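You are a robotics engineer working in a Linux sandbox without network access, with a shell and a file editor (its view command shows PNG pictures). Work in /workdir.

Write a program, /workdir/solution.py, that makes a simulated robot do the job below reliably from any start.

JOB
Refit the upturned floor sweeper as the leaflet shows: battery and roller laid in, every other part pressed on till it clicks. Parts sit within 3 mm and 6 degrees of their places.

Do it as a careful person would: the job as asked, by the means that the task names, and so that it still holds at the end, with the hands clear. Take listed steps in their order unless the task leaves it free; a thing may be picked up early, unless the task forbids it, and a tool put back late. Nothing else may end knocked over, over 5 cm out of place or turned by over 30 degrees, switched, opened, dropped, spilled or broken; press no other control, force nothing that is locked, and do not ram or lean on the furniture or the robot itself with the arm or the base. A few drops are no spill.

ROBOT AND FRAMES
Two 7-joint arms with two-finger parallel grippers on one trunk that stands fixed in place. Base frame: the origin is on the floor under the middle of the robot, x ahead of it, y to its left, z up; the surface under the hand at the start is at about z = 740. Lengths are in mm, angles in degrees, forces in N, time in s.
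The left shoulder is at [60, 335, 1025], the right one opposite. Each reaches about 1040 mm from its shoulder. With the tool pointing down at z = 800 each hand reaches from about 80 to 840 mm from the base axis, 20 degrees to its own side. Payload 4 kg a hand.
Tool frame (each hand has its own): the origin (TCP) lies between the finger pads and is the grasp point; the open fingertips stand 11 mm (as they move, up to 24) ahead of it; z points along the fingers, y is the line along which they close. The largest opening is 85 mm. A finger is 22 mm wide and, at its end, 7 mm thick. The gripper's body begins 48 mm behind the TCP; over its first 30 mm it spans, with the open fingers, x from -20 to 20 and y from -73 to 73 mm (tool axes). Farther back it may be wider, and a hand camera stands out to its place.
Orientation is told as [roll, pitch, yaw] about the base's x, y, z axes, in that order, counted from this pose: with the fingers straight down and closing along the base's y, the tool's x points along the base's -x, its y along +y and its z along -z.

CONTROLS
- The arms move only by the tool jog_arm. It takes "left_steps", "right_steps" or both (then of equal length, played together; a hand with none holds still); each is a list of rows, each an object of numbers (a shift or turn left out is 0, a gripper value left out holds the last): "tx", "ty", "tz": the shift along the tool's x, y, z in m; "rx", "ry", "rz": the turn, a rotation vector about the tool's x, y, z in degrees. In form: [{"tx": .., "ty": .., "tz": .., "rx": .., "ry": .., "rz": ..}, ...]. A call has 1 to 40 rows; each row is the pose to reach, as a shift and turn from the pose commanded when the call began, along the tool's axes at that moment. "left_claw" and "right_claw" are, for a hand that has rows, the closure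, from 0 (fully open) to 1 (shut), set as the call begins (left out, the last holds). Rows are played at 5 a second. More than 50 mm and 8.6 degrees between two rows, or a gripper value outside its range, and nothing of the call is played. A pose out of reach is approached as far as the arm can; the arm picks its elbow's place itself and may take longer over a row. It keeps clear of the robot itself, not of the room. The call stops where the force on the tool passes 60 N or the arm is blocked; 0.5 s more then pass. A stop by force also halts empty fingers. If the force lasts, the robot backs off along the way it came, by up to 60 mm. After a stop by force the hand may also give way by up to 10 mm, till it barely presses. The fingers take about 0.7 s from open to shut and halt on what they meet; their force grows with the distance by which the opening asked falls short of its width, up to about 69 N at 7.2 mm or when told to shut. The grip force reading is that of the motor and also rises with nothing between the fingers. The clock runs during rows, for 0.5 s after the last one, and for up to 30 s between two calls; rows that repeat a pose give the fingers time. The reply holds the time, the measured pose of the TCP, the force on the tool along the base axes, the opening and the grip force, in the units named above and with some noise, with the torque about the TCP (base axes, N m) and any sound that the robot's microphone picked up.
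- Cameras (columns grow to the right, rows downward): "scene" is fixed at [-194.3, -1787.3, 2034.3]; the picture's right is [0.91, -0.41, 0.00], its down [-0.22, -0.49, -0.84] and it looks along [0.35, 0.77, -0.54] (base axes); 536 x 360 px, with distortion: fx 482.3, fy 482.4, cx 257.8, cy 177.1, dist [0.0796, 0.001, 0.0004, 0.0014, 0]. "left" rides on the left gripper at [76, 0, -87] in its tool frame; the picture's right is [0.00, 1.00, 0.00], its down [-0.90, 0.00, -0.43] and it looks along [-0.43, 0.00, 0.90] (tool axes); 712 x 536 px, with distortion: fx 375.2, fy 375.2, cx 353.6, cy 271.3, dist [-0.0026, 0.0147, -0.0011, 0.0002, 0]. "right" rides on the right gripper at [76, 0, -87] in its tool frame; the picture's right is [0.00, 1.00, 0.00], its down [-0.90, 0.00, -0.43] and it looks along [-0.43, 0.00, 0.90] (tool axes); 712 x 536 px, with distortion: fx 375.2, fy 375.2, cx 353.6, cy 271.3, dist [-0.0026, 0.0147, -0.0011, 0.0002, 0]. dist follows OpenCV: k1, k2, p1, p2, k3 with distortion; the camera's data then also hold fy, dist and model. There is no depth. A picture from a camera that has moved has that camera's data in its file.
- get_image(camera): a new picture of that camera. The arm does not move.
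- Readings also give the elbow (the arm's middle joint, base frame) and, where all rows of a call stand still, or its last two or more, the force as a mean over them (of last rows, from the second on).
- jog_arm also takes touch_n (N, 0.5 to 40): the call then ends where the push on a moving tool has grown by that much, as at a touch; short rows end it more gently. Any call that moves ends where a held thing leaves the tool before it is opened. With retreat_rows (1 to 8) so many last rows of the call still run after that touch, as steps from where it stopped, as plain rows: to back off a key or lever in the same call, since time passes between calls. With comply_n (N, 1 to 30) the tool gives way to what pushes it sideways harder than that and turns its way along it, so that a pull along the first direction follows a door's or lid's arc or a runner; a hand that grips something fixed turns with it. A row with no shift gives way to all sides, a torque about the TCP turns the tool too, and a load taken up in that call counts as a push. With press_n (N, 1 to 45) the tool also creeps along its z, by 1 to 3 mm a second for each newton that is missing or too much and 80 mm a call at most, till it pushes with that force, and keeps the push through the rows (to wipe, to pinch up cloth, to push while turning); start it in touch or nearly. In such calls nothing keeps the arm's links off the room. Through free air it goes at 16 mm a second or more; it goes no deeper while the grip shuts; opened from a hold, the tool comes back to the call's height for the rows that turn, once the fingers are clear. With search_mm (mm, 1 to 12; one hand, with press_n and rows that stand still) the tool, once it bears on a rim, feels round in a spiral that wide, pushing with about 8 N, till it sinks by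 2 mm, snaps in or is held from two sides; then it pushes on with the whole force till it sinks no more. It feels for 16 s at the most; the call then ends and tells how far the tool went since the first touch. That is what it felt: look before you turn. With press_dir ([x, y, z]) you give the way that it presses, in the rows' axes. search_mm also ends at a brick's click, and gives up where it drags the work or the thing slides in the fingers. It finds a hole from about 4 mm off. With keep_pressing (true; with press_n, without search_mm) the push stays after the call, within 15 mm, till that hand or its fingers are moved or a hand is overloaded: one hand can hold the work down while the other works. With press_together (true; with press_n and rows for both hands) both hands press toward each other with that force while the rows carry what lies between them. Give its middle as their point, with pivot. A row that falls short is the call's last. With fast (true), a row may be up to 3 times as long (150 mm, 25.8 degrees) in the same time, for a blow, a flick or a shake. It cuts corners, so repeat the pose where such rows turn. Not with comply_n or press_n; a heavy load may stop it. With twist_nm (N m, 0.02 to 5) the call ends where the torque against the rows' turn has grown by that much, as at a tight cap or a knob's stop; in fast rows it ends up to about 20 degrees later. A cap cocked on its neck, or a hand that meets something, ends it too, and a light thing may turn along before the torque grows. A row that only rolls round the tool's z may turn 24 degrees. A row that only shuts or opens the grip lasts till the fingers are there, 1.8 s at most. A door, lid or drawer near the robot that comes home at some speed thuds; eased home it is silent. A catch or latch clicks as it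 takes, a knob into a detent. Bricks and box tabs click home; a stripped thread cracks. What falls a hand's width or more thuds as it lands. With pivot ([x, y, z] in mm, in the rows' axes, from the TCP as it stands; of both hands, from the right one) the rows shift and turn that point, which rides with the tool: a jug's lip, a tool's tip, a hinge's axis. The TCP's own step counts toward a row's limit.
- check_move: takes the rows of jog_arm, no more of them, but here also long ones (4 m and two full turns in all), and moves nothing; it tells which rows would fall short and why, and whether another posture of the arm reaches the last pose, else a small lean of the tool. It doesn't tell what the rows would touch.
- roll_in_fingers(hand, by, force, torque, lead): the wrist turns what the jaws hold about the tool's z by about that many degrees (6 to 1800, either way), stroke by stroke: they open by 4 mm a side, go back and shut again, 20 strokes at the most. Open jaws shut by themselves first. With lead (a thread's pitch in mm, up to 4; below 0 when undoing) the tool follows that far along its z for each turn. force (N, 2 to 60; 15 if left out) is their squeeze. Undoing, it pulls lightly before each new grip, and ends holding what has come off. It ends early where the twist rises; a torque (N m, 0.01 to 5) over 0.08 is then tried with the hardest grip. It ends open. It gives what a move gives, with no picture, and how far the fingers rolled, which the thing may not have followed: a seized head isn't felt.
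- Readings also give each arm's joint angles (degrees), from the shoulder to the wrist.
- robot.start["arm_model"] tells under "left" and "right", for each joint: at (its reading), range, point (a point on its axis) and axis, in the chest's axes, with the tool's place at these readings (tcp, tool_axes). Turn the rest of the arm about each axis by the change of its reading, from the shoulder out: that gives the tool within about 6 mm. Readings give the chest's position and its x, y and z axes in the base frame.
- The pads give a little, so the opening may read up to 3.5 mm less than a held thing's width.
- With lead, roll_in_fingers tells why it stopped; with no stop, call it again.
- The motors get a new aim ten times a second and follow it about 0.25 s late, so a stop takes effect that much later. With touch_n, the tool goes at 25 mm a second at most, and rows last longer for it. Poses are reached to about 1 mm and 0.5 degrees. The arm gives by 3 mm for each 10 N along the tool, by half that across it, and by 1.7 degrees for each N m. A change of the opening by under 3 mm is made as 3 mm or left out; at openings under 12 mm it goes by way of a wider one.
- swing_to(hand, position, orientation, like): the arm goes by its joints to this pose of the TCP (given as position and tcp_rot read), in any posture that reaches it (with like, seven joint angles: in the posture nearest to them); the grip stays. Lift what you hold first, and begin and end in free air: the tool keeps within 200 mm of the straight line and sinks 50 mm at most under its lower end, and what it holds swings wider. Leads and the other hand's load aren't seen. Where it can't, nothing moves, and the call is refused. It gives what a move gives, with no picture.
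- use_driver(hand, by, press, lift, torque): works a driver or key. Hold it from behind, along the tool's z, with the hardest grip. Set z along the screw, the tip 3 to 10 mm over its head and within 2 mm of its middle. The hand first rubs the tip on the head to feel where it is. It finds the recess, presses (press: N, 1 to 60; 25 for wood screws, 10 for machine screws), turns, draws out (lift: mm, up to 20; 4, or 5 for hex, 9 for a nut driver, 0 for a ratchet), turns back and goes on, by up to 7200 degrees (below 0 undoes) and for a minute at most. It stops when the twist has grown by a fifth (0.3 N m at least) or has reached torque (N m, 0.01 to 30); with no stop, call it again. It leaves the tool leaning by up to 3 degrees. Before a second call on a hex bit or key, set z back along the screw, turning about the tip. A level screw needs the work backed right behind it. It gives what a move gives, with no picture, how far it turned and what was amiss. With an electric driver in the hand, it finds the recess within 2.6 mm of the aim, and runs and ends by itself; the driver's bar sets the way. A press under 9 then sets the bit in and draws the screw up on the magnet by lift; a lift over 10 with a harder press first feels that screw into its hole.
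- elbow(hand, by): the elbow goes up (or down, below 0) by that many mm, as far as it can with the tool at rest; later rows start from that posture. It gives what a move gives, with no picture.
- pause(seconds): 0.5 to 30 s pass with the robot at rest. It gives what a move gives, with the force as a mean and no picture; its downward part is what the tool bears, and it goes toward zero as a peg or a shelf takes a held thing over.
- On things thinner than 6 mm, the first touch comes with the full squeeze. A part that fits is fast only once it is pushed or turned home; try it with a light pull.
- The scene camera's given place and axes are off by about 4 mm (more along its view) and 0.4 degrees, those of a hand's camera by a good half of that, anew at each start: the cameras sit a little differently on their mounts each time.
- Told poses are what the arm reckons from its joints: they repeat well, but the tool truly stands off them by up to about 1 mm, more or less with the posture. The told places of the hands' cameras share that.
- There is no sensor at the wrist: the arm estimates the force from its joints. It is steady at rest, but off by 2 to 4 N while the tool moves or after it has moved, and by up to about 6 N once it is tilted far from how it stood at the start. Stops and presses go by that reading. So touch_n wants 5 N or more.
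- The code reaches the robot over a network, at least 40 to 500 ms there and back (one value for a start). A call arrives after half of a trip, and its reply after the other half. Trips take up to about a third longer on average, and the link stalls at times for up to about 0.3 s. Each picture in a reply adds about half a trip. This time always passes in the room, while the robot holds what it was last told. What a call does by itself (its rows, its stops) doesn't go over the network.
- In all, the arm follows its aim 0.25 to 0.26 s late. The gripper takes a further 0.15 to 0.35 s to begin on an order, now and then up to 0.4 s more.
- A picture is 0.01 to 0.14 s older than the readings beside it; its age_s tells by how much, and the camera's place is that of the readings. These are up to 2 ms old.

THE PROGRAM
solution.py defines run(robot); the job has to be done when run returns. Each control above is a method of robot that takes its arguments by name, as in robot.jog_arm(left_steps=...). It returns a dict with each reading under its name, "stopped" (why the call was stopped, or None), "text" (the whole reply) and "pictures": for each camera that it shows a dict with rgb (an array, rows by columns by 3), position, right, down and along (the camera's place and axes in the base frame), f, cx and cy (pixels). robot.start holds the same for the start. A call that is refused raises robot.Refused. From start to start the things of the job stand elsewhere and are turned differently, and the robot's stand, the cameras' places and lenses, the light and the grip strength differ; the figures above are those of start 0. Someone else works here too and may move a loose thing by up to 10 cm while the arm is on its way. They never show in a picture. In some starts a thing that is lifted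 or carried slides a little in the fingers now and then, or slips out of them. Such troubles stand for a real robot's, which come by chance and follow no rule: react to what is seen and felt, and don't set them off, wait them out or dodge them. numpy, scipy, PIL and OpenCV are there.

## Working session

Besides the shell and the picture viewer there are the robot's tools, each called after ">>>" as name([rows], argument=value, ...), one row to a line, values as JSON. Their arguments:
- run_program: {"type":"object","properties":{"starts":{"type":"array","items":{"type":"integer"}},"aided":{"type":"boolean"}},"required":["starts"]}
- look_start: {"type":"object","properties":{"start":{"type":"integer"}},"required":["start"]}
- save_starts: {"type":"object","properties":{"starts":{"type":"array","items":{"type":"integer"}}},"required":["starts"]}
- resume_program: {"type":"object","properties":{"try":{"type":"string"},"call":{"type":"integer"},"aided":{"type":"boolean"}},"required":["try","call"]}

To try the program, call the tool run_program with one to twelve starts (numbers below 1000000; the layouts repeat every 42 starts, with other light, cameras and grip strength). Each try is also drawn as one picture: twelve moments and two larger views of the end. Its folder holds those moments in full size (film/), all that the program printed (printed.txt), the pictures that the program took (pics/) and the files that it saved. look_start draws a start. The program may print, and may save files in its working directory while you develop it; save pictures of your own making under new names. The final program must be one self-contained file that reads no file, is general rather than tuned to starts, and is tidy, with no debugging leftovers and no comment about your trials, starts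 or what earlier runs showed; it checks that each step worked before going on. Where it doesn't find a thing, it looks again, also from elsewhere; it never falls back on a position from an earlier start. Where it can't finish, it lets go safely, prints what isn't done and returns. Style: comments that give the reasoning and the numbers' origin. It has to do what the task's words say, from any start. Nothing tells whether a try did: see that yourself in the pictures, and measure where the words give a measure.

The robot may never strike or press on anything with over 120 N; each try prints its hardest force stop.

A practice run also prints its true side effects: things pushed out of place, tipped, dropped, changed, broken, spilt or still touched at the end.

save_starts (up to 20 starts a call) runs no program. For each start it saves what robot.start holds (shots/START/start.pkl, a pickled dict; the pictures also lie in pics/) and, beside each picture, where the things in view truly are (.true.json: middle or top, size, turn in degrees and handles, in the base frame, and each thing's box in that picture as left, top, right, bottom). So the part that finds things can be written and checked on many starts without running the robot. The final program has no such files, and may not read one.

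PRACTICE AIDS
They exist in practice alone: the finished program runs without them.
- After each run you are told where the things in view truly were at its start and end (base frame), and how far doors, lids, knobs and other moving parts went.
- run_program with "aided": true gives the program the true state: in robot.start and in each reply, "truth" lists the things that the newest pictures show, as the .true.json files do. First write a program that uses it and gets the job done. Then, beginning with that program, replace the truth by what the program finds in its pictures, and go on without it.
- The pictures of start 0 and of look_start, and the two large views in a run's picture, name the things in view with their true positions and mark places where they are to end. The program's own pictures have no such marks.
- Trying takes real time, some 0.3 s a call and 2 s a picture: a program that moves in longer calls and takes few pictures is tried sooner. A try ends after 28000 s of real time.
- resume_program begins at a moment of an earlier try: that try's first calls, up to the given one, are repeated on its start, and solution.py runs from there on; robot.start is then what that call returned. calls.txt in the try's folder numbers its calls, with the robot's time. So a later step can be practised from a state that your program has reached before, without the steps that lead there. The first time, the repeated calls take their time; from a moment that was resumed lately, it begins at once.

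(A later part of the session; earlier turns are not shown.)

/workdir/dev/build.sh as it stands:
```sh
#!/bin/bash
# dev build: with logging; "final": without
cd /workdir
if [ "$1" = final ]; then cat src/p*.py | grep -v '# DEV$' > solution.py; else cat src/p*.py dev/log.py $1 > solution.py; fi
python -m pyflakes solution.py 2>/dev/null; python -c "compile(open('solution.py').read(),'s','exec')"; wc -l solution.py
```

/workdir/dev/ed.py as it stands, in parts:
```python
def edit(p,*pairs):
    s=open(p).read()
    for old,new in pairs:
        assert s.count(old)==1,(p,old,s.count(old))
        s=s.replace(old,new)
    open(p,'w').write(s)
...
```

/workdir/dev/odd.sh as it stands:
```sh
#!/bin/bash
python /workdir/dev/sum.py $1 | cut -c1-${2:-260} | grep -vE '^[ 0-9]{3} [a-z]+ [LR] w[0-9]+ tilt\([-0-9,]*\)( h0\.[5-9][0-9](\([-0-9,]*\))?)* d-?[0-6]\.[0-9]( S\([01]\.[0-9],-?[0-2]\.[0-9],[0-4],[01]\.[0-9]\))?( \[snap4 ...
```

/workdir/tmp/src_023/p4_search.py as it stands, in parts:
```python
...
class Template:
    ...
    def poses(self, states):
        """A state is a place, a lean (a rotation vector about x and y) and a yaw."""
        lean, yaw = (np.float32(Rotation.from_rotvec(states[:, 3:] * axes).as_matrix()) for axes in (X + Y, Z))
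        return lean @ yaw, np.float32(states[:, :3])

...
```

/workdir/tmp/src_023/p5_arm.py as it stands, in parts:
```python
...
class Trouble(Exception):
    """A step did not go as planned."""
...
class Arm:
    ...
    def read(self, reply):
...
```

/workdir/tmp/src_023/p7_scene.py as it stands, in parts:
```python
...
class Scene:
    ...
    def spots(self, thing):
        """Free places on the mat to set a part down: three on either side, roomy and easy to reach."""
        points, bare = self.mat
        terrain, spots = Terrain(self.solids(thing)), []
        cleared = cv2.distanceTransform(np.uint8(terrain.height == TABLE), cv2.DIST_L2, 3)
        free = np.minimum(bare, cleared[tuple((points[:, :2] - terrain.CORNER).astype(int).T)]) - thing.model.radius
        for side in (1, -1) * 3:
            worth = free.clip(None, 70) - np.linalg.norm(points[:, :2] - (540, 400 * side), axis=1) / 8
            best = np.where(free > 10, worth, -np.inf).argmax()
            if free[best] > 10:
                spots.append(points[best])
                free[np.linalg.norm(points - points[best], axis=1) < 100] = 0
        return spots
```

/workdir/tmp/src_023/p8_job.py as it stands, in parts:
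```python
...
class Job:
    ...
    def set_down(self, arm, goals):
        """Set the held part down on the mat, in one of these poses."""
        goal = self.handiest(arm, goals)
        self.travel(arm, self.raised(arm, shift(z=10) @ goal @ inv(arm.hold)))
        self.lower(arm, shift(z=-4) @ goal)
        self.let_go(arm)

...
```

>>> run_program(starts=[87,88,89,90,91,92,93,94,95,96,97,98], aided=true)

```text
start 87: the program ran to its end; ended at 697 s after 297 calls; force stops 0; side effects: none; picture: runs/024_start87/film.png
truly, at the start (base frame, mm): floor sweeper middle [572.0, -23.0, 775.0], turned -92.0 degrees; battery pack middle [616.0, 217.0, 776.0], turned -92.0 degrees; brush roller middle [487.0, 361.0, 774.0], turned -103.0 degrees; battery cover middle [644.0, -267.0, 761.0], turned -84.0 degrees; roller guard middle [514.0, -383.0, 759.0], turned 6.0 degrees; drive unit middle [399.0, 223.0, 779.0], turned 80.0 degrees; side brush middle [524.0, 220.0, 759.0], turned -92.0 degrees; drive unit middle [431.0, -279.0, 779.0], turned -88.0 degrees; side brush middle [554.0, -277.0, 759.0], turned -84.0 degrees; ball castor middle [681.0, 421.0, 757.0], turned -107.0 degrees; guard board middle [547.0, -317.0, 749.0], turned -84.0 degrees; roller board middle [514.0, 255.0, 749.0], turned -92.0 degrees
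truly, at the end (base frame, mm): floor sweeper middle [575.0, -24.0, 775.0], turned -92.0 degrees; brush roller middle [561.0, -23.0, 802.0], turned -92.0 degrees; battery cover middle [635.0, -26.0, 814.0], turned -92.0 degrees; roller guard middle [561.0, -23.0, 812.0], turned 88.0 degrees; drive unit middle [580.0, 89.0, 806.0], turned -92.0 degrees; side brush middle [677.0, 62.0, 812.0], turned -93.0 degrees; drive unit middle [571.0, -137.0, 806.0], turned -92.0 degrees; side brush middle [670.0, -118.0, 812.0], turned -92.0 degrees; ball castor middle [696.0, -29.0, 815.0], turned 93.0 degrees; guard board middle [547.0, -318.0, 749.0], turned -84.0 degrees; roller board middle [514.0, 255.0, 749.0], turned -92.0 degrees

start 88: the program ran to its end; ended at 655 s after 291 calls; force stops 0; side effects: none; picture: runs/024_start88/film.png
truly, at the start (base frame, mm): floor sweeper middle [513.0, 3.0, 775.0], turned -92.0 degrees; battery pack middle [628.0, 274.0, 776.0], turned -96.0 degrees; brush roller middle [615.0, 546.0, 757.0], turned 141.0 degrees; battery cover middle [623.0, -243.0, 761.0], turned -92.0 degrees; roller guard middle [478.0, -341.0, 759.0], turned -2.0 degrees; drive unit middle [389.0, 299.0, 779.0], turned 149.0 degrees; side brush middle [537.0, 284.0, 759.0], turned -96.0 degrees; drive unit middle [415.0, -238.0, 779.0], turned 127.0 degrees; side brush middle [531.0, -241.0, 759.0], turned -92.0 degrees; ball castor middle [636.0, 371.0, 763.0], turned -96.0 degrees; guard board middle [520.0, -280.0, 749.0], turned -92.0 degrees; roller board middle [530.0, 320.0, 749.0], turned -96.0 degrees; sweeper leaflet middle [844.0, 27.0, 873.0], turned -97.0 degrees
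truly, at the end (base frame, mm): floor sweeper middle [513.0, 3.0, 775.0], turned -92.0 degrees; brush roller middle [499.0, 3.0, 802.0], turned -92.0 degrees; battery cover middle [573.0, 1.0, 814.0], turned -92.0 degrees; roller guard middle [499.0, 4.0, 812.0], turned 88.0 degrees; drive unit middle [517.0, 116.0, 806.0], turned 88.0 degrees; side brush middle [614.0, 90.0, 812.0], turned -92.0 degrees; drive unit middle [509.0, -110.0, 806.0], turned -92.0 degrees; side brush middle [608.0, -90.0, 812.0], turned -92.0 degrees; ball castor middle [634.0, -1.0, 815.0], turned -136.0 degrees; roller board middle [530.0, 320.0, 749.0], turned -97.0 degrees; guard board middle [520.0, -280.0, 749.0], turned -92.0 degrees

start 89: the program ran to its end; ended at 806 s after 318 calls; force stops 0; side effects: none; picture: runs/024_start89/film.png
truly, at the start (base frame, mm): floor sweeper middle [614.0, 9.0, 775.0], turned -90.0 degrees; battery pack middle [677.0, 267.0, 776.0], turned -88.0 degrees; brush roller middle [551.0, 453.0, 757.0], turned 179.0 degrees; battery cover middle [697.0, -227.0, 761.0], turned -90.0 degrees; roller guard middle [555.0, -329.0, 759.0], turned 0.0 degrees; drive unit middle [473.0, 283.0, 779.0], turned 93.0 degrees; side brush middle [585.0, 263.0, 759.0], turned -88.0 degrees; drive unit middle [466.0, -231.0, 779.0], turned 115.0 degrees; side brush middle [605.0, -227.0, 759.0], turned -90.0 degrees; ball castor middle [671.0, 364.0, 763.0], turned -88.0 degrees; guard board middle [595.0, -267.0, 749.0], turned -90.0 degrees; roller board middle [573.0, 298.0, 749.0], turned -88.0 degrees
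truly, at the end (base frame, mm): floor sweeper middle [616.0, 10.0, 775.0], turned -90.0 degrees; brush roller middle [602.0, 10.0, 802.0], turned -90.0 degrees; battery cover middle [676.0, 9.0, 814.0], turned 90.0 degrees; roller guard middle [602.0, 10.0, 812.0], turned 90.0 degrees; drive unit middle [616.0, 123.0, 806.0], turned 90.0 degrees; side brush middle [715.0, 100.0, 812.0], turned -89.0 degrees; drive unit middle [616.0, -103.0, 806.0], turned -90.0 degrees; side brush middle [715.0, -81.0, 812.0], turned -90.0 degrees; ball castor middle [737.0, 9.0, 815.0], turned -106.0 degrees; roller board middle [573.0, 298.0, 749.0], turned -88.0 degrees; guard board middle [595.0, -267.0, 749.0], turned -90.0 degrees

start 90: the program ran to its end; ended at 766 s after 292 calls; force stops 0; side effects: none; picture: runs/024_start90/film.png
truly, at the start (base frame, mm): floor sweeper middle [499.0, 25.0, 775.0], turned 177.0 degrees; battery pack middle [633.0, 275.0, 776.0], turned -90.0 degrees; brush roller middle [419.0, 380.0, 775.0], turned 76.0 degrees; battery cover middle [643.0, -223.0, 761.0], turned -92.0 degrees; roller guard middle [498.0, -321.0, 759.0], turned -2.0 degrees; drive unit middle [405.0, 236.0, 779.0], turned 173.0 degrees; side brush middle [541.0, 275.0, 759.0], turned -90.0 degrees; drive unit middle [417.0, -246.0, 779.0], turned 163.0 degrees; side brush middle [552.0, -220.0, 759.0], turned -92.0 degrees; ball castor middle [630.0, 372.0, 763.0], turned -90.0 degrees; roller board middle [530.0, 310.0, 749.0], turned -90.0 degrees; guard board middle [540.0, -260.0, 749.0], turned -92.0 degrees
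truly, at the end (base frame, mm): floor sweeper middle [500.0, 25.0, 775.0], turned 177.0 degrees; brush roller middle [500.0, 39.0, 802.0], turned 177.0 degrees; battery cover middle [496.0, -35.0, 814.0], turned 177.0 degrees; roller guard middle [501.0, 39.0, 812.0], turned -3.0 degrees; drive unit middle [387.0, 32.0, 806.0], turned 176.0 degrees; side brush middle [584.0, -79.0, 812.0], turned 177.0 degrees; drive unit middle [613.0, 18.0, 806.0], turned 177.0 degrees; side brush middle [414.0, -53.0, 812.0], turned -64.0 degrees; ball castor middle [493.0, -96.0, 815.0], turned -114.0 degrees; roller board middle [530.0, 310.0, 749.0], turned -90.0 degrees; guard board middle [540.0, -260.0, 749.0], turned -92.0 degrees

start 91: the program ran to its end; ended at 792 s after 339 calls; force stops 0; side effects: none; picture: runs/024_start91/film.png
truly, at the start (base frame, mm): floor sweeper middle [610.0, -34.0, 775.0], turned -91.0 degrees; battery pack middle [730.0, 218.0, 776.0], turned -100.0 degrees; brush roller middle [617.0, 362.0, 775.0], turned 174.0 degrees; battery cover middle [724.0, -271.0, 761.0], turned -86.0 degrees; roller guard middle [540.0, -425.0, 759.0], turned 137.0 degrees; drive unit middle [519.0, 264.0, 779.0], turned 102.0 degrees; side brush middle [639.0, 234.0, 759.0], turned -100.0 degrees; drive unit middle [490.0, -290.0, 779.0], turned -176.0 degrees; side brush middle [633.0, -278.0, 759.0], turned -86.0 degrees; ball castor middle [736.0, 360.0, 762.0], turned 38.0 degrees; guard board middle [625.0, -318.0, 749.0], turned -86.0 degrees; roller board middle [635.0, 270.0, 749.0], turned -100.0 degrees
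truly, at the end (base frame, mm): floor sweeper middle [614.0, -34.0, 775.0], turned -92.0 degrees; brush roller middle [600.0, -34.0, 802.0], turned -92.0 degrees; battery cover middle [674.0, -36.0, 814.0], turned -92.0 degrees; roller guard middle [600.0, -33.0, 812.0], turned -92.0 degrees; drive unit middle [618.0, 79.0, 806.0], turned 88.0 degrees; side brush middle [716.0, 53.0, 812.0], turned -92.0 degrees; drive unit middle [610.0, -147.0, 806.0], turned -92.0 degrees; side brush middle [709.0, -127.0, 812.0], turned -92.0 degrees; ball castor middle [735.0, -38.0, 815.0], turned 10.0 degrees; guard board middle [625.0, -318.0, 749.0], turned -86.0 degrees

start 92: the program ran to its end; ended at 677 s after 313 calls; force stops 0; side effects: none; picture: runs/024_start92/film.png
truly, at the start (base frame, mm): floor sweeper middle [607.0, 109.0, 775.0], turned -94.0 degrees; battery pack middle [671.0, 358.0, 776.0], turned -94.0 degrees; brush roller middle [557.0, 456.0, 775.0], turned 172.0 degrees; battery cover middle [673.0, -143.0, 761.0], turned -93.0 degrees; roller guard middle [526.0, -237.0, 759.0], turned -3.0 degrees; drive unit middle [429.0, 345.0, 779.0], turned 123.0 degrees; side brush middle [579.0, 365.0, 759.0], turned -94.0 degrees; drive unit middle [662.0, -257.0, 779.0], turned -62.0 degrees; side brush middle [582.0, -138.0, 759.0], turned -93.0 degrees; ball castor middle [675.0, 455.0, 763.0], turned -94.0 degrees; roller board middle [571.0, 400.0, 749.0], turned -94.0 degrees; guard board middle [569.0, -177.0, 749.0], turned -93.0 degrees
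truly, at the end (base frame, mm): floor sweeper middle [609.0, 110.0, 775.0], turned -94.0 degrees; brush roller middle [596.0, 110.0, 802.0], turned -94.0 degrees; battery cover middle [669.0, 106.0, 814.0], turned -93.0 degrees; roller guard middle [595.0, 111.0, 812.0], turned 86.0 degrees; drive unit middle [616.0, 223.0, 806.0], turned 87.0 degrees; side brush middle [713.0, 194.0, 812.0], turned -94.0 degrees; drive unit middle [602.0, -3.0, 806.0], turned -93.0 degrees; side brush middle [702.0, 14.0, 812.0], turned -94.0 degrees; ball castor middle [730.0, 102.0, 815.0], turned -104.0 degrees; roller board middle [571.0, 400.0, 749.0], turned -94.0 degrees

start 93: the program ran to its end; ended at 702 s after 298 calls; force stops 0; side effects: none; picture: runs/024_start93/film.png
truly, at the start (base frame, mm): floor sweeper middle [641.0, 9.0, 775.0], turned -87.0 degrees; battery pack middle [730.0, 256.0, 776.0], turned -100.0 degrees; brush roller middle [575.0, 416.0, 775.0], turned -177.0 degrees; battery cover middle [751.0, -229.0, 761.0], turned -88.0 degrees; roller guard middle [613.0, -337.0, 759.0], turned 2.0 degrees; drive unit middle [514.0, 341.0, 779.0], turned 87.0 degrees; side brush middle [639.0, 271.0, 759.0], turned -100.0 degrees; drive unit middle [745.0, -331.0, 779.0], turned -135.0 degrees; side brush middle [660.0, -233.0, 759.0], turned -88.0 degrees; ball castor middle [743.0, 352.0, 763.0], turned -100.0 degrees; roller board middle [634.0, 307.0, 749.0], turned -100.0 degrees; guard board middle [651.0, -274.0, 749.0], turned -88.0 degrees
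truly, at the end (base frame, mm): floor sweeper middle [646.0, 10.0, 775.0], turned -87.0 degrees; brush roller middle [631.0, 9.0, 802.0], turned -87.0 degrees; battery cover middle [706.0, 13.0, 814.0], turned -87.0 degrees; roller guard middle [632.0, 9.0, 812.0], turned 93.0 degrees; drive unit middle [640.0, 123.0, 806.0], turned 93.0 degrees; side brush middle [739.0, 105.0, 812.0], turned -87.0 degrees; drive unit middle [652.0, -103.0, 806.0], turned -87.0 degrees; side brush middle [749.0, -75.0, 812.0], turned -87.0 degrees; ball castor middle [767.0, 16.0, 815.0], turned -113.0 degrees
truly, parts that move: pizza box right front ear turns from 90 (shut) to 0 (open) degrees: -0 at the start, -0 to -0 on the way, -0 at the end

start 94: the program ran to its end; ended at 589 s after 274 calls; force stops 0; side effects: none; picture: runs/024_start94/film.png
truly, at the start (base frame, mm): floor sweeper middle [535.0, 56.0, 775.0], turned -89.0 degrees; battery pack middle [615.0, 342.0, 776.0], turned -87.0 degrees; brush roller middle [488.0, 460.0, 775.0], turned 40.0 degrees; battery cover middle [633.0, -187.0, 761.0], turned -92.0 degrees; roller guard middle [399.0, -329.0, 755.0], turned 94.0 degrees; drive unit middle [392.0, 300.0, 779.0], turned 144.0 degrees; side brush middle [523.0, 337.0, 759.0], turned -87.0 degrees; drive unit middle [426.0, -181.0, 788.0], turned -2.0 degrees; side brush middle [542.0, -184.0, 759.0], turned -92.0 degrees; ball castor middle [606.0, 439.0, 763.0], turned -87.0 degrees; roller board middle [510.0, 372.0, 749.0], turned -87.0 degrees; guard board middle [530.0, -224.0, 749.0], turned -92.0 degrees
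truly, at the end (base frame, mm): floor sweeper middle [536.0, 56.0, 775.0], turned -89.0 degrees; brush roller middle [522.0, 56.0, 802.0], turned -89.0 degrees; battery cover middle [596.0, 58.0, 814.0], turned -89.0 degrees; roller guard middle [522.0, 56.0, 812.0], turned 91.0 degrees; drive unit middle [533.0, 169.0, 806.0], turned -88.0 degrees; side brush middle [632.0, 148.0, 812.0], turned -89.0 degrees; drive unit middle [538.0, -57.0, 806.0], turned -89.0 degrees; side brush middle [636.0, -32.0, 812.0], turned -89.0 degrees; ball castor middle [657.0, 59.0, 815.0], turned -117.0 degrees; roller board middle [510.0, 371.0, 749.0], turned -87.0 degrees; guard board middle [530.0, -224.0, 749.0], turned -92.0 degrees

start 95: the program ran to its end; ended at 795 s after 337 calls; force stops 0; side effects: none; picture: runs/024_start95/film.png
truly, at the start (base frame, mm): floor sweeper middle [604.0, -53.0, 775.0], turned -90.0 degrees; battery pack middle [676.0, 241.0, 776.0], turned -88.0 degrees; brush roller middle [524.0, 331.0, 775.0], turned 2.0 degrees; battery cover middle [682.0, -280.0, 761.0], turned -90.0 degrees; roller guard middle [534.0, -431.0, 756.0], turned -17.0 degrees; drive unit middle [469.0, 223.0, 779.0], turned -64.0 degrees; side brush middle [584.0, 237.0, 759.0], turned -88.0 degrees; drive unit middle [702.0, -394.0, 779.0], turned -48.0 degrees; side brush middle [591.0, -280.0, 759.0], turned -90.0 degrees; ball castor middle [669.0, 337.0, 763.0], turned -88.0 degrees; roller board middle [572.0, 271.0, 749.0], turned -88.0 degrees; guard board middle [580.0, -320.0, 749.0], turned -90.0 degrees
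truly, at the end (base frame, mm): floor sweeper middle [610.0, -55.0, 775.0], turned -92.0 degrees; brush roller middle [597.0, -55.0, 802.0], turned -92.0 degrees; battery cover middle [670.0, -57.0, 814.0], turned -92.0 degrees; roller guard middle [596.0, -55.0, 812.0], turned 88.0 degrees; drive unit middle [614.0, 58.0, 806.0], turned 88.0 degrees; side brush middle [712.0, 32.0, 812.0], turned -91.0 degrees; drive unit middle [607.0, -168.0, 806.0], turned 88.0 degrees; side brush middle [706.0, -148.0, 812.0], turned -92.0 degrees; ball castor middle [731.0, -59.0, 815.0], turned 142.0 degrees; guard board middle [580.0, -320.0, 749.0], turned -90.0 degrees; roller board middle [572.0, 271.0, 749.0], turned -88.0 degrees
truly, parts that move: pizza box right front ear turns from 90 (shut) to 0 (open) degrees: -0 at the start, -0 to -0 on the way, -0 at the end

start 96: the program ran to its end; ended at 658 s after 301 calls; force stops 0; side effects: none; picture: runs/024_start96/film.png
truly, at the start (base frame, mm): floor sweeper middle [522.0, 12.0, 775.0], turned -94.0 degrees; battery pack middle [623.0, 283.0, 776.0], turned -88.0 degrees; brush roller middle [531.0, 422.0, 773.0], turned -56.0 degrees; battery cover middle [646.0, -244.0, 761.0], turned -94.0 degrees; roller guard middle [445.0, -383.0, 754.0], turned -39.0 degrees; drive unit middle [416.0, 275.0, 788.0], turned 2.0 degrees; side brush middle [531.0, 279.0, 759.0], turned -88.0 degrees; drive unit middle [663.0, -365.0, 779.0], turned -54.0 degrees; side brush middle [555.0, -237.0, 759.0], turned -94.0 degrees; ball castor middle [617.0, 380.0, 763.0], turned -88.0 degrees; roller board middle [519.0, 314.0, 749.0], turned -88.0 degrees; guard board middle [542.0, -276.0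, 749.0], turned -94.0 degrees; sweeper leaflet middle [834.0, -11.0, 873.0], turned -87.0 degrees
truly, at the end (base frame, mm): floor sweeper middle [522.0, 13.0, 775.0], turned -94.0 degrees; brush roller middle [508.0, 14.0, 802.0], turned -94.0 degrees; battery cover middle [582.0, 9.0, 814.0], turned -94.0 degrees; roller guard middle [508.0, 14.0, 812.0], turned 86.0 degrees; drive unit middle [530.0, 125.0, 806.0], turned -94.0 degrees; side brush middle [627.0, 95.0, 812.0], turned -95.0 degrees; drive unit middle [514.0, -100.0, 806.0], turned -94.0 degrees; side brush middle [614.0, -84.0, 812.0], turned -95.0 degrees; ball castor middle [643.0, 4.0, 815.0], turned -112.0 degrees; roller board middle [519.0, 314.0, 749.0], turned -88.0 degrees; guard board middle [542.0, -276.0, 749.0], turned -94.0 degrees

start 97: the program ran to its end; ended at 909 s after 329 calls; force stops 0; side effects: none; picture: runs/024_start97/film.png
truly, at the start (base frame, mm): floor sweeper middle [535.0, -15.0, 775.0], turned -90.0 degrees; battery pack middle [621.0, 228.0, 776.0], turned -91.0 degrees; brush roller middle [363.0, 466.0, 757.0], turned -142.0 degrees; battery cover middle [627.0, -275.0, 761.0], turned -86.0 degrees; roller guard middle [492.0, -386.0, 759.0], turned 4.0 degrees; drive unit middle [374.0, 258.0, 779.0], turned 147.0 degrees; side brush middle [528.0, 230.0, 759.0], turned -91.0 degrees; drive unit middle [644.0, -387.0, 779.0], turned -59.0 degrees; side brush middle [536.0, -281.0, 759.0], turned -86.0 degrees; ball castor middle [586.0, 423.0, 757.0], turned 101.0 degrees; roller board middle [518.0, 265.0, 749.0], turned -91.0 degrees; guard board middle [528.0, -321.0, 749.0], turned -86.0 degrees
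truly, at the end (base frame, mm): floor sweeper middle [539.0, -15.0, 775.0], turned -91.0 degrees; brush roller middle [526.0, -14.0, 802.0], turned -91.0 degrees; battery cover middle [599.0, -16.0, 814.0], turned -91.0 degrees; roller guard middle [525.0, -15.0, 812.0], turned 89.0 degrees; drive unit middle [541.0, 98.0, 806.0], turned 89.0 degrees; side brush middle [639.0, 73.0, 812.0], turned -91.0 degrees; drive unit middle [538.0, -128.0, 806.0], turned 89.0 degrees; side brush middle [637.0, -106.0, 812.0], turned -91.0 degrees; ball castor middle [660.0, -17.0, 815.0], turned -33.0 degrees; guard board middle [528.0, -321.0, 749.0], turned -86.0 degrees; roller board middle [518.0, 265.0, 749.0], turned -91.0 degrees

start 98: the program ran to its end; ended at 724 s after 324 calls; force stops 0; side effects: none; picture: runs/024_start98/film.png
truly, at the start (base frame, mm): floor sweeper middle [593.0, 102.0, 775.0], turned -88.0 degrees; battery pack middle [675.0, 386.0, 776.0], turned -88.0 degrees; brush roller middle [508.0, 593.0, 757.0], turned -171.0 degrees; battery cover middle [682.0, -130.0, 761.0], turned -90.0 degrees; roller guard middle [543.0, -281.0, 757.0], turned 152.0 degrees; drive unit middle [451.0, 324.0, 779.0], turned -129.0 degrees; side brush middle [583.0, 382.0, 759.0], turned -88.0 degrees; drive unit middle [464.0, -132.0, 779.0], turned -25.0 degrees; side brush middle [591.0, -130.0, 759.0], turned -90.0 degrees; ball castor middle [668.0, 483.0, 763.0], turned -88.0 degrees; roller board middle [571.0, 417.0, 749.0], turned -88.0 degrees; guard board middle [580.0, -170.0, 749.0], turned -90.0 degrees; sweeper leaflet middle [890.0, 197.0, 873.0], turned -96.0 degrees
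truly, at the end (base frame, mm): floor sweeper middle [596.0, 103.0, 775.0], turned -88.0 degrees; brush roller middle [582.0, 103.0, 802.0], turned -88.0 degrees; battery cover middle [656.0, 105.0, 814.0], turned -88.0 degrees; roller guard middle [582.0, 102.0, 812.0], turned -88.0 degrees; drive unit middle [592.0, 216.0, 806.0], turned -88.0 degrees; side brush middle [691.0, 196.0, 812.0], turned -89.0 degrees; drive unit middle [600.0, -10.0, 806.0], turned -88.0 degrees; side brush middle [698.0, 16.0, 812.0], turned -88.0 degrees; ball castor middle [717.0, 107.0, 815.0], turned -112.0 degrees; roller board middle [571.0, 417.0, 749.0], turned -88.0 degrees
```

```bash
cd /workdir; dev/odd.sh 024 230 | grep -v '^ f(None'
```

```text
== 024_start87 
== 024_start88 
== 024_start89 
== 024_start90 
168 driveuni L w61 tilt(1,-30) d7.0
205 ballcas L w34 tilt(0,-3) h0.62 d13.5 h0.60 d14.0 [snap10] STOP( it sank and bears again, or is held from two) s0.2 S(0.5,0.0,0,0.0)
== 024_start91 
 51 battecov R w11 tilt(-0,0) h0.69 d2.0 S(0.5,3.2,3,0.3) [snap45] S(0.3,0.0,0,0.0)
101 rollegua R w57 tilt(-8,-10) STOP( the held thing left the tool; the commanded ) !109:the roller guard slipped out of the fingers f(roller guard 0.79 )
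144 driveuni L w61 tilt(1,-31) STOP( the held thing left the tool; the commanded ) !151:the drive unit slipped out of the fingers f(drive unit 0.74 )
160 driveuni L w61 tilt(0,-30) d9.9
201 driveuni R w61 tilt(-0,-30) d18.2
212 driveuni R w20 tilt(-0,-60) !214:the drive unit is not where it was f(drive unit 0.67 )
== 024_start92 
 96 rollegua R w57 tilt(-0,0) h0.76(-3,0,0,-1,-0,0) d7.1 h0.77 d8.1 STOP( it sank and bears again, or is held from two) s2.0 S(0.4,1.7,0,0.1) [snap45] S(0.2,0.0,0,0.0)
149 driveuni L w20 tilt(0,-60) h0.65 d1.2 S(0.7,2.1,5,0.0) [snap45] S(0.9,0.0,0,0.2)
273 sidebru R w25 tilt(0,15) h0.62(-2,0,-0,0,1,-1) d9.7 h0.62 d9.7 STOP( it sank and bears again, or is held from two) s0.8 S(0.4,1.5,1,0.5) [snap45] S(0.2,0.0,0,0.6)
== 024_start93 
== 024_start94 
== 024_start95 
151 driveuni L w61 tilt(0,-30) !154:the drive unit is not where it was f(drive unit 0.76 )
172 driveuni L w20 tilt(2,-60) h0.62 d1.0 S(0.8,1.3,5,0.2) [snap45] S(1.0,0.0,0,0.0)
244 ballcas L w34 tilt(-0,3) !247:the ball castor lies otherwise than planned
247 ballcas L w34 tilt(1,11) h0.67 d0.8 S(0.4,1.2,0,0.0) [snap45] STOP( the arm was blocked; the commanded pose is n) S(0.2,-0.0,0,0.0)
== 024_start96 
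120 driveuni L w20 tilt(0,-1) !123:the drive unit is not where it was f(drive unit 0.77 )
200 ballcas L w34 tilt(-0,-2) h0.62 h0.56 d14.1 h0.57 d14.0 STOP( it sank and bears again, or is held from two) s2.3 S(0.8,1.6,4,0.0) [snap45] S(0.3,-0.0,0,0.0)
== 024_start97 
 46 battecov R w11 tilt(0,0) STOP( the held thing left the tool; the commanded ) !54:the battery cover slipped out of the fingers f(battery cover 0.70 )
226 ballcas L w34 tilt(-12,-31) !233:the ball castor slipped out of the fingers f(ball castor 0.74 )
== 024_start98 
220 ballcas L w34 tilt(-0,-3) h0.62 d12.7 h0.63 d2.0 S(0.5,1.7,4,0.0) [snap45] S(0.2,-0.0,0,0.0)
284 sidebru R w25 tilt(-1,15) h0.62 h0.59 d9.8 h0.60 d9.8 STOP( it sank and bears again, or is held from two) s1.1 S(0.3,1.3,1,0.1) [snap45] S(0.2,0.0,0,0.1)
```

```bash
cd /workdir && cat src/p4_search.py
```

```text
# ----------------------------------------------------------------------------
# The table's relief, and the search for a thing on it in any pose.
# ----------------------------------------------------------------------------
def disk(radius):
    return cv2.getStructuringElement(cv2.MORPH_ELLIPSE, (2 * radius + 1,) * 2)


class Terrain:
    """The height of the table and of the given things on it, on a 1 mm grid."""

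    CORNER, SHAPE = np.array([100, -900]), (1100, 1800)

    def __init__(self, things=()):
        self.height = np.full(self.SHAPE, TABLE, np.float32)
        self.grown = {}
        for model, T in sorted(things, key=lambda thing: thing[0] is not SWEEPER):
            for hull in model.hulls:
                self.add(ConvexHull(apply(T, hull.points[hull.vertices])))
            for outline, depth in WELLS if model is SWEEPER else ():
                corners = 16 * (apply(T, outline)[:, :2] - self.CORNER)[:, ::-1]
                cv2.fillPoly(self.height, [corners.round().astype(np.int32)], T[2, 3] - depth, shift=4)

    def add(self, hull):
        low = (hull.min_bound[:2] - self.CORNER).astype(int).clip(0, self.SHAPE)
        high = (hull.max_bound[:2] - self.CORNER + 2).astype(int).clip(0, self.SHAPE)
        if (high <= low).any():
            return
        x, y = np.ogrid[low[0]:high[0], low[1]:high[1]]
        inside = np.zeros(high - low, np.uint8)
        outline = cv2.convexHull((16 * (hull.points[:, :2] - self.CORNER - low))[:, ::-1].round().astype(np.int32))
        cv2.fillConvexPoly(inside, outline, 1, shift=4)
        top = np.full(high - low, hull.max_bound[2])
        for a, b, c, d in np.unique(hull.equations[hull.equations[:, 2] > 0.1].round(4), axis=0):
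            top = np.minimum(top, -(a * (x + self.CORNER[0]) + b * (y + self.CORNER[1]) + d) / c)
        patch = self.height[low[0]:high[0], low[1]:high[1]]
        np.maximum(patch, top, out=patch, where=inside > 0)

    def under(self, points, radius=0):
        """The greatest height within the radius of each point; the least, for a radius below 0."""
        if radius not in self.grown:
            self.grown[radius] = (cv2.dilate if radius > 0 else cv2.erode)(self.height, disk(abs(radius)))
        x, y = ((points[..., k] - (self.CORNER[k] - 0.5)).astype(int).clip(0, self.SHAPE[k] - 1) for k in (0, 1))
        return self.grown[radius][x, y]


SPREAD, PIXELS = 1.4, 420  # a plan view reaches 54 degrees from straight down, at 2.5 mm a pixel from 380 mm


def resized(image, count):
    return cv2.resize(np.float32(image), (count, count), interpolation=cv2.INTER_AREA if count < len(image) else cv2.INTER_LINEAR)


def plan_view(view, colours, blockers):
    """A picture's features as a camera in its place would see them looking straight down.

    The channels are a weight and, times that, the edges' strength as a vector at twice
    their direction's angle, and the chances of the colours. What shows a blocker has no weight.
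    """
    slants = ((np.arange(140) + 0.5) / 70 - 1) * SPREAD
    rays = np.dstack([*np.meshgrid(slants, slants, indexing="ij"), -np.ones((140, 140))])
    points = view.frame[:3, 3] + (view.frame[2, 3] - TABLE) * rays.reshape(-1, 3)
    if view.plan is None:
        rgb = sample(view.rgb, resized(view.pixels(points).reshape(140, 140, 2), 2 * PIXELS))
        slopes, brightness = slopes_of(rgb)
        doubled = -sum((slopes[..., 3 + k] + 1j * slopes[..., k]) ** 2 for k in range(3))
        contrast = (np.sqrt(abs(doubled)) - 1.5 * view.grain).clip(0) / brightness
        edges = doubled / (abs(doubled) + 1e-12) * contrast / (contrast + 0.02)
        view.plan = packed(np.dstack([resized(edges.real, PIXELS), resized(edges.imag, PIXELS),
                                      colour_chances(resized(rgb, PIXELS), view.camera.white)]), np.int8)
    seen = cv2.erode(view.sees(points, blockers).reshape(140, 140).astype(np.uint8), disk(1))
    weight = resized(seen / (rays ** 2).sum(2) ** 2, PIXELS)[..., None]  # slanting sights count less
    return np.dstack([weight, view.plan[..., [0, 1] + [2 + COLOURS.index(colour) for colour in colours]] * (weight / 127)])


class Evidence:
    """The mean of what several pictures show at each point of a box over the table: edges and some colours.

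    Where a surface really is, the pictures agree; above and below it they blur each other.
    """

    STEP = np.float32([3, 3, 6])

    def __init__(self, views, colours, low, high, blockers=()):
        self.views, self.low = views, np.float32(low)
        self.shape = ((np.array(high) - low) / self.STEP).astype(int) + 1
        self.means = np.zeros((self.shape[2], *self.shape[:2], 3 + len(colours)), np.float32)  # as plan_view's channels
        for view in views:
            plan, eye = plan_view(view, colours, blockers), view.frame[:3, 3]
            for layer, z in zip(self.means, low[2] + self.STEP[2] * np.arange(self.shape[2])):
                scale = PIXELS / 2 / SPREAD / max(eye[2] - z, 20)
                x, y = (self.low[:2] - eye[:2]) * scale + PIXELS / 2 - 0.5
                layer += cv2.warpAffine(plan, np.array([[self.STEP[1] * scale, 0, y], [0, self.STEP[0] * scale, x]]),
                                        layer.shape[1::-1], flags=cv2.INTER_LINEAR | cv2.WARP_INVERSE_MAP)
        self.means /= self.means[..., :1] + 0.2

    def patch(self):
        """The points of the table that have the first colour, and how far it stretches around each."""
        bare = self.means[round((TABLE - self.low[2]) / self.STEP[2]), ..., 3] > 0.4
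        bare = cv2.morphologyEx(np.uint8(bare), cv2.MORPH_CLOSE, disk(2))
        around = cv2.distanceTransform(np.pad(bare, 1), cv2.DIST_L2, 3)[1:-1, 1:-1] * self.STEP[0]
        return np.c_[np.argwhere(bare) * self.STEP[:2] + self.low[:2], np.zeros(bare.sum())], around[bare > 0]

    def cells(self, points):
        """Where the channels of each point begin in the flattened means."""
        x, y, z = (((points[..., k] - self.low[k]) / self.STEP[k] + 0.5).astype(np.int32).clip(0, self.shape[k] - 1)
                   for k in range(3))
        return ((z * self.shape[0] + x) * self.shape[1] + y) * self.means.shape[3]


class Template:
    """What a model in one attitude looks like from above: edges, colours, and a rim without them."""

    def __init__(self, model, attitude, ceiling):
        self.frame = attitude @ shift(*-model.middle)
        self.foot = apply(self.frame, model.corners)[:, 2].min()
        eye = 1e5 * attitude[2, :3]
        count = int(np.clip(model.radius / 2, 35, 90))

        def some(index, points):
            index = index[apply(self.frame, points[index])[:, 2] < self.foot + ceiling]
            return RANDOM.choice(index, count, replace=len(index) < count)

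        edges = model.seen_edges(eye)
        steps = model.steps @ attitude[:3, :3].T
        edges = some(edges[abs(unit(steps[edges])[:, 2]) < 0.95], model.points)
        patches = some(model.seen_patches(eye), model.patches)
        rim = np.repeat(model.points[edges], 12, 0)
        rim += 6 * unit(RANDOM.normal(size=rim.shape) * (1, 1, 0)) @ attitude[:3, :3]
        rim = rim[some(np.flatnonzero(~model.hides(rim - eye / 300, eye, 4.0)), rim)]
        nearest = np.linalg.norm(rim[:, None] - model.patches[patches], axis=2).argmin(1)
        self.points = np.float32(apply(self.frame, np.vstack([model.points[edges], model.patches[patches], rim])))
        self.turns = np.exp(-2j * np.arctan2(steps[edges, 1], steps[edges, 0])).astype(np.complex64)
        colours = np.array([3 + model.colours.index(colour) for colour in model.patch_colours[patches]])
        self.colours, self.count = np.r_[colours, colours[nearest]], count

    def poses(self, states):
        """A state is a place, a lean (a rotation vector about x and y) and a yaw."""
        lean, yaw = (np.float32(Rotation.from_rotvec(states[:, 3:] * axes).as_matrix()) for axes in (X + Y, Z))
        return lean @ yaw, np.float32(states[:, :3])

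    def scores(self, states, evidence):
        if len(states) > 3000:  # in batches, to spare memory
            return np.r_[self.scores(states[:3000], evidence), self.scores(states[3000:], evidence)]
        rotations, places = self.poses(states)
        cells = evidence.cells((rotations.reshape(-1, 3) @ self.points.T).reshape(len(states), 3, -1).swapaxes(1, 2)
                               + places[:, None])
        edges = evidence.means.take(cells[:, :self.count] + 1) + 1j * evidence.means.take(cells[:, :self.count] + 2)
        colours = evidence.means.take(cells[:, self.count:] + self.colours)
        return (2 * (edges @ self.turns * np.exp(-2j * states[:, 5])).real + colours @ np.repeat([1.0, -0.6], self.count)) / self.count


def guesses(model, attitude, evidence, terrain, lean):
    """Likely poses of a model near one attitude, bred from random ones: (score, pose) pairs."""
    template = Template(model, attitude, evidence.shape[2] * evidence.STEP[2] - 10)
    count = 20000
    states = RANDOM.normal(size=(count, 6)) * (0, 0, 3, lean, lean, 0)
    states[:, 5] = RANDOM.uniform(-np.pi, np.pi, count)
    # Each first guess lays one of the model's patches on a spot that stands out in the model's main colour.
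    chance = evidence.means[..., np.bincount(template.colours).argmax()].max(0).astype(float)
    chance = (chance - cv2.blur(chance, (int(model.radius) + 10,) * 2)).clip(0.01) ** 3
    spots = np.transpose(np.unravel_index(RANDOM.choice(chance.size, count, p=chance.ravel() / chance.sum()), chance.shape))
    spots = evidence.low[:2] + spots * evidence.STEP[:2]
    patches = template.points[template.count + RANDOM.integers(template.count, size=count)]
    states[:, :2] = spots - np.einsum("nij,nj->ni", template.poses(states)[0], patches)[:, :2]
    ground = np.where(RANDOM.random(count) < 0.5, terrain.under(states, 12), terrain.under(spots))
    in_hole = RANDOM.integers(2, size=count) * (attitude[2, 2] > 0.99)
    states[:, 2] += ground - template.foot - model.peg * in_hole
    twist = min(8 / model.radius, 0.3)
    for size in (1.0, 0.8, 0.6, 0.4, 0.3, 0.2, None):
        scores = template.scores(states, evidence)
        order = np.argsort(-scores)[:4000]
        # Only the best of each place and yaw lives on, which keeps the guesses varied.
        niches = np.round(states[order][:, [0, 1, 5]] / (30, 30, 0.5)) @ (1, 1e2, 1e4)
        order = order[np.sort(np.unique(niches, return_index=True)[1])[:120 if size else 12]]
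        states = states[order]
        if size:
            children = np.repeat(states, 24, 0)
            children += size * RANDOM.normal(size=children.shape) * (6, 6, 5, *[twist * (lean > 0)] * 2, twist)
            states = np.vstack([states, children])
    return [(score, pose(place, rotation) @ template.frame)
            for score, rotation, place in zip(scores[order], *template.poses(states))]


def attitudes(model):
    """Ways a model may lie: a cube's 26 directions up, faces first, less twins and towers."""
    ups = []
    for up in sorted(itertools.product((0, 1, -1), repeat=3), key=lambda v: np.abs(v).sum())[1:]:
        low = np.ptp(model.corners @ unit(up)) < 110
        if low and all(angle(twin[:3, :3] @ up, other) > 20 for twin in model.twins for other in ups):
            ups.append(up)
    return [swing(up, Z) for up in ups]


def nearest_twin(model, T, goal):
    return min((T @ twin for twin in model.twins), key=lambda twin: apart(twin, goal)[1])


def alike(model, A, B, limit):
    """Whether two poses of a model are within the limit of each other, in mm and in degrees."""
    turned = np.einsum("ij,kij->k", A[:3, :3].T @ B[:3, :3], np.array(model.twins)[:, :3, :3]).max()  # 1 + 2 cos
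    return np.linalg.norm((A - B)[:3, 3]) < limit and turned > 1 + 2 * np.cos(np.radians(limit))


def closest_views(views, point, blockers, count=5):
    seeing = [view for view in views if view.sees(point[None], blockers)[0]]
    return sorted(seeing, key=lambda view: np.linalg.norm(view.frame[:3, 3] - point))[:count]


def rests(model, T, terrain, slack):
    """Whether a model touches the ground without sinking into it. Its pegs may stand in holes."""
    points = apply(T, model.patches)
    sunk = (terrain.under(points, -slack) - points[:, 2]).max() - model.peg * (T[2, 2] > 0.95)
    return sunk < slack and (points[:, 2] - terrain.under(points, slack)).min() < slack


SURE, CERTAIN = 0.5, 0.7  # true poses rate 0.55 to 0.9, wrong ones mostly under 0.45


def rating(model, T, views, blockers):
    """How well the pictures bear a pose out, from 0 to 1."""
    return 0.75 * edge_support(model, T, views, blockers)[0] + 0.25 * colour_support(model, T, views, blockers)


def merit(model, T, views, blockers):
    """Among rival poses at one place, the true one explains the most edge length."""
    share, length = edge_support(model, T, views, blockers)
    return (share - 0.5) * length


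def levelled(model, T):
    """The pose set flat on the table."""
    return shift(*T[:2, 3], TABLE - model.corners[:, 2].min()) @ turn(Z, heading(T[:3, 0]))


def settled(model, T, terrain):
    """Poses that lie flat on the ground, if T is within 16 degrees of that: on the pegs' ends, or with them in holes."""
    up, middle = np.round(0.52 * T[2, :3]), apply(T, model.middle)
    if not up.any():
        return []
    T = shift(*middle) @ swing(T[:3, :3] @ up, Z) @ shift(*-middle) @ T
    points = apply(T, np.vstack([model.corners, model.patches]))
    gap = (points[:, 2] - terrain.under(points, -3)).min()
    return [shift(z=-gap - depth) @ T for depth in {0, model.peg * (up[2] > 0)}]


def resting_fit(model, starts, views, known, terrain, tumbles):
    """The best pose at rest that fits from the starts give, as a list of no or one (rating, pose) pair.

    While it is in doubt, it is tumbled at random and fitted again: guesses hardly tell how a small thing lies.
    """
    best, most, rated, flats = None, -np.inf, 0, []
    for k in range(len(starts) + tumbles):
        if k < len(starts):
            T = starts[k]
        elif best is None or not 0.2 < rated < CERTAIN:
            break
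        else:
            T = nudged(best @ shift(*model.middle), np.r_[0, 0, 0, RANDOM.normal(size=3) * 12 / model.radius]) @ shift(*-model.middle)
        T = fit(model, T, views, stiffness(10, 10, 5, 8, 8, 10), blockers=known)
        new = [flat for flat in settled(model, T, terrain) if not any(alike(model, flat, other, 3) for other in flats)]
        flats += new
        for T in [T] + [fit(model, flat, views, FLAT, blockers=known) for flat in new]:
            if rests(model, T, terrain, 4) and (worth := merit(model, T, views, known)) > most:
                best, most, rated = T, worth, rating(model, T, views, known)
    return [] if best is None else [(rated, best)]


def search(model, evidence, known, lean, hints=()):
    """Poses of a model that the pictures bear out, one for each place: (rating, pose), best first.

    Hints are poses to try besides the search's own guesses.
    """
    terrain = Terrain(known)
    ranked = sorted((guess for way in (attitudes(model) if lean else [np.eye(4)])
                     for guess in guesses(model, way, evidence, terrain, lean)), key=lambda guess: -guess[0])
    places = {}
    for T in [*hints, *(T for _, T in ranked)]:
        T = T if lean else levelled(model, T)
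        if rests(model, T, terrain, 9):
            spot = apply(T, model.middle)
            spot = next((p for p in places if np.linalg.norm(spot - p) < max(25, 0.7 * model.radius)), tuple(spot))
            if not any(alike(model, T, other, 12) for other in places.setdefault(spot, [])):
                places[spot].append(T)
    found = []
    for spot, rivals in list(places.items())[:10]:
        if lean:
            found += resting_fit(model, rivals[:8], closest_views(evidence.views, spot + 5 * Z, known), known, terrain, 30 * (len(found) < 2))
        else:
            T = max((fit(model, T, evidence.views, FLAT, blockers=known) for T in rivals[:8]),
                    key=lambda T: merit(model, T, evidence.views, known))
            found.append((rating(model, T, evidence.views, known), levelled(model, T)))
        if found and found[-1][0] > CERTAIN:
            break
    return sorted(found, key=lambda pair: -pair[0])
```

```bash
cd /workdir && python - <<'E'
exec(open('dev/ed.py').read())
edit('src/p8_job.py',
('''        """Set the held part down on the mat, in one of these poses."""
''','''        """Set the held part down on the mat, in one of these poses."""
        if not goals:
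            raise Trouble(f"the mat has no room for the {arm.held.part.name}")
'''))
edit('src/p7_scene.py',
('''            best = np.where(free > 10, worth, -np.inf).argmax()
            if free[best] > 10:
                spots.append(points[best])
                free[np.linalg.norm(points - points[best], axis=1) < 100] = 0
''','''            if (free > 10).any():
                spots.append(points[np.where(free > 10, worth, -np.inf).argmax()])
                free[np.linalg.norm(points - spots[-1], axis=1) < 100] = 0
'''))
E
dev/build.sh
```

```text
1909 solution.py
```

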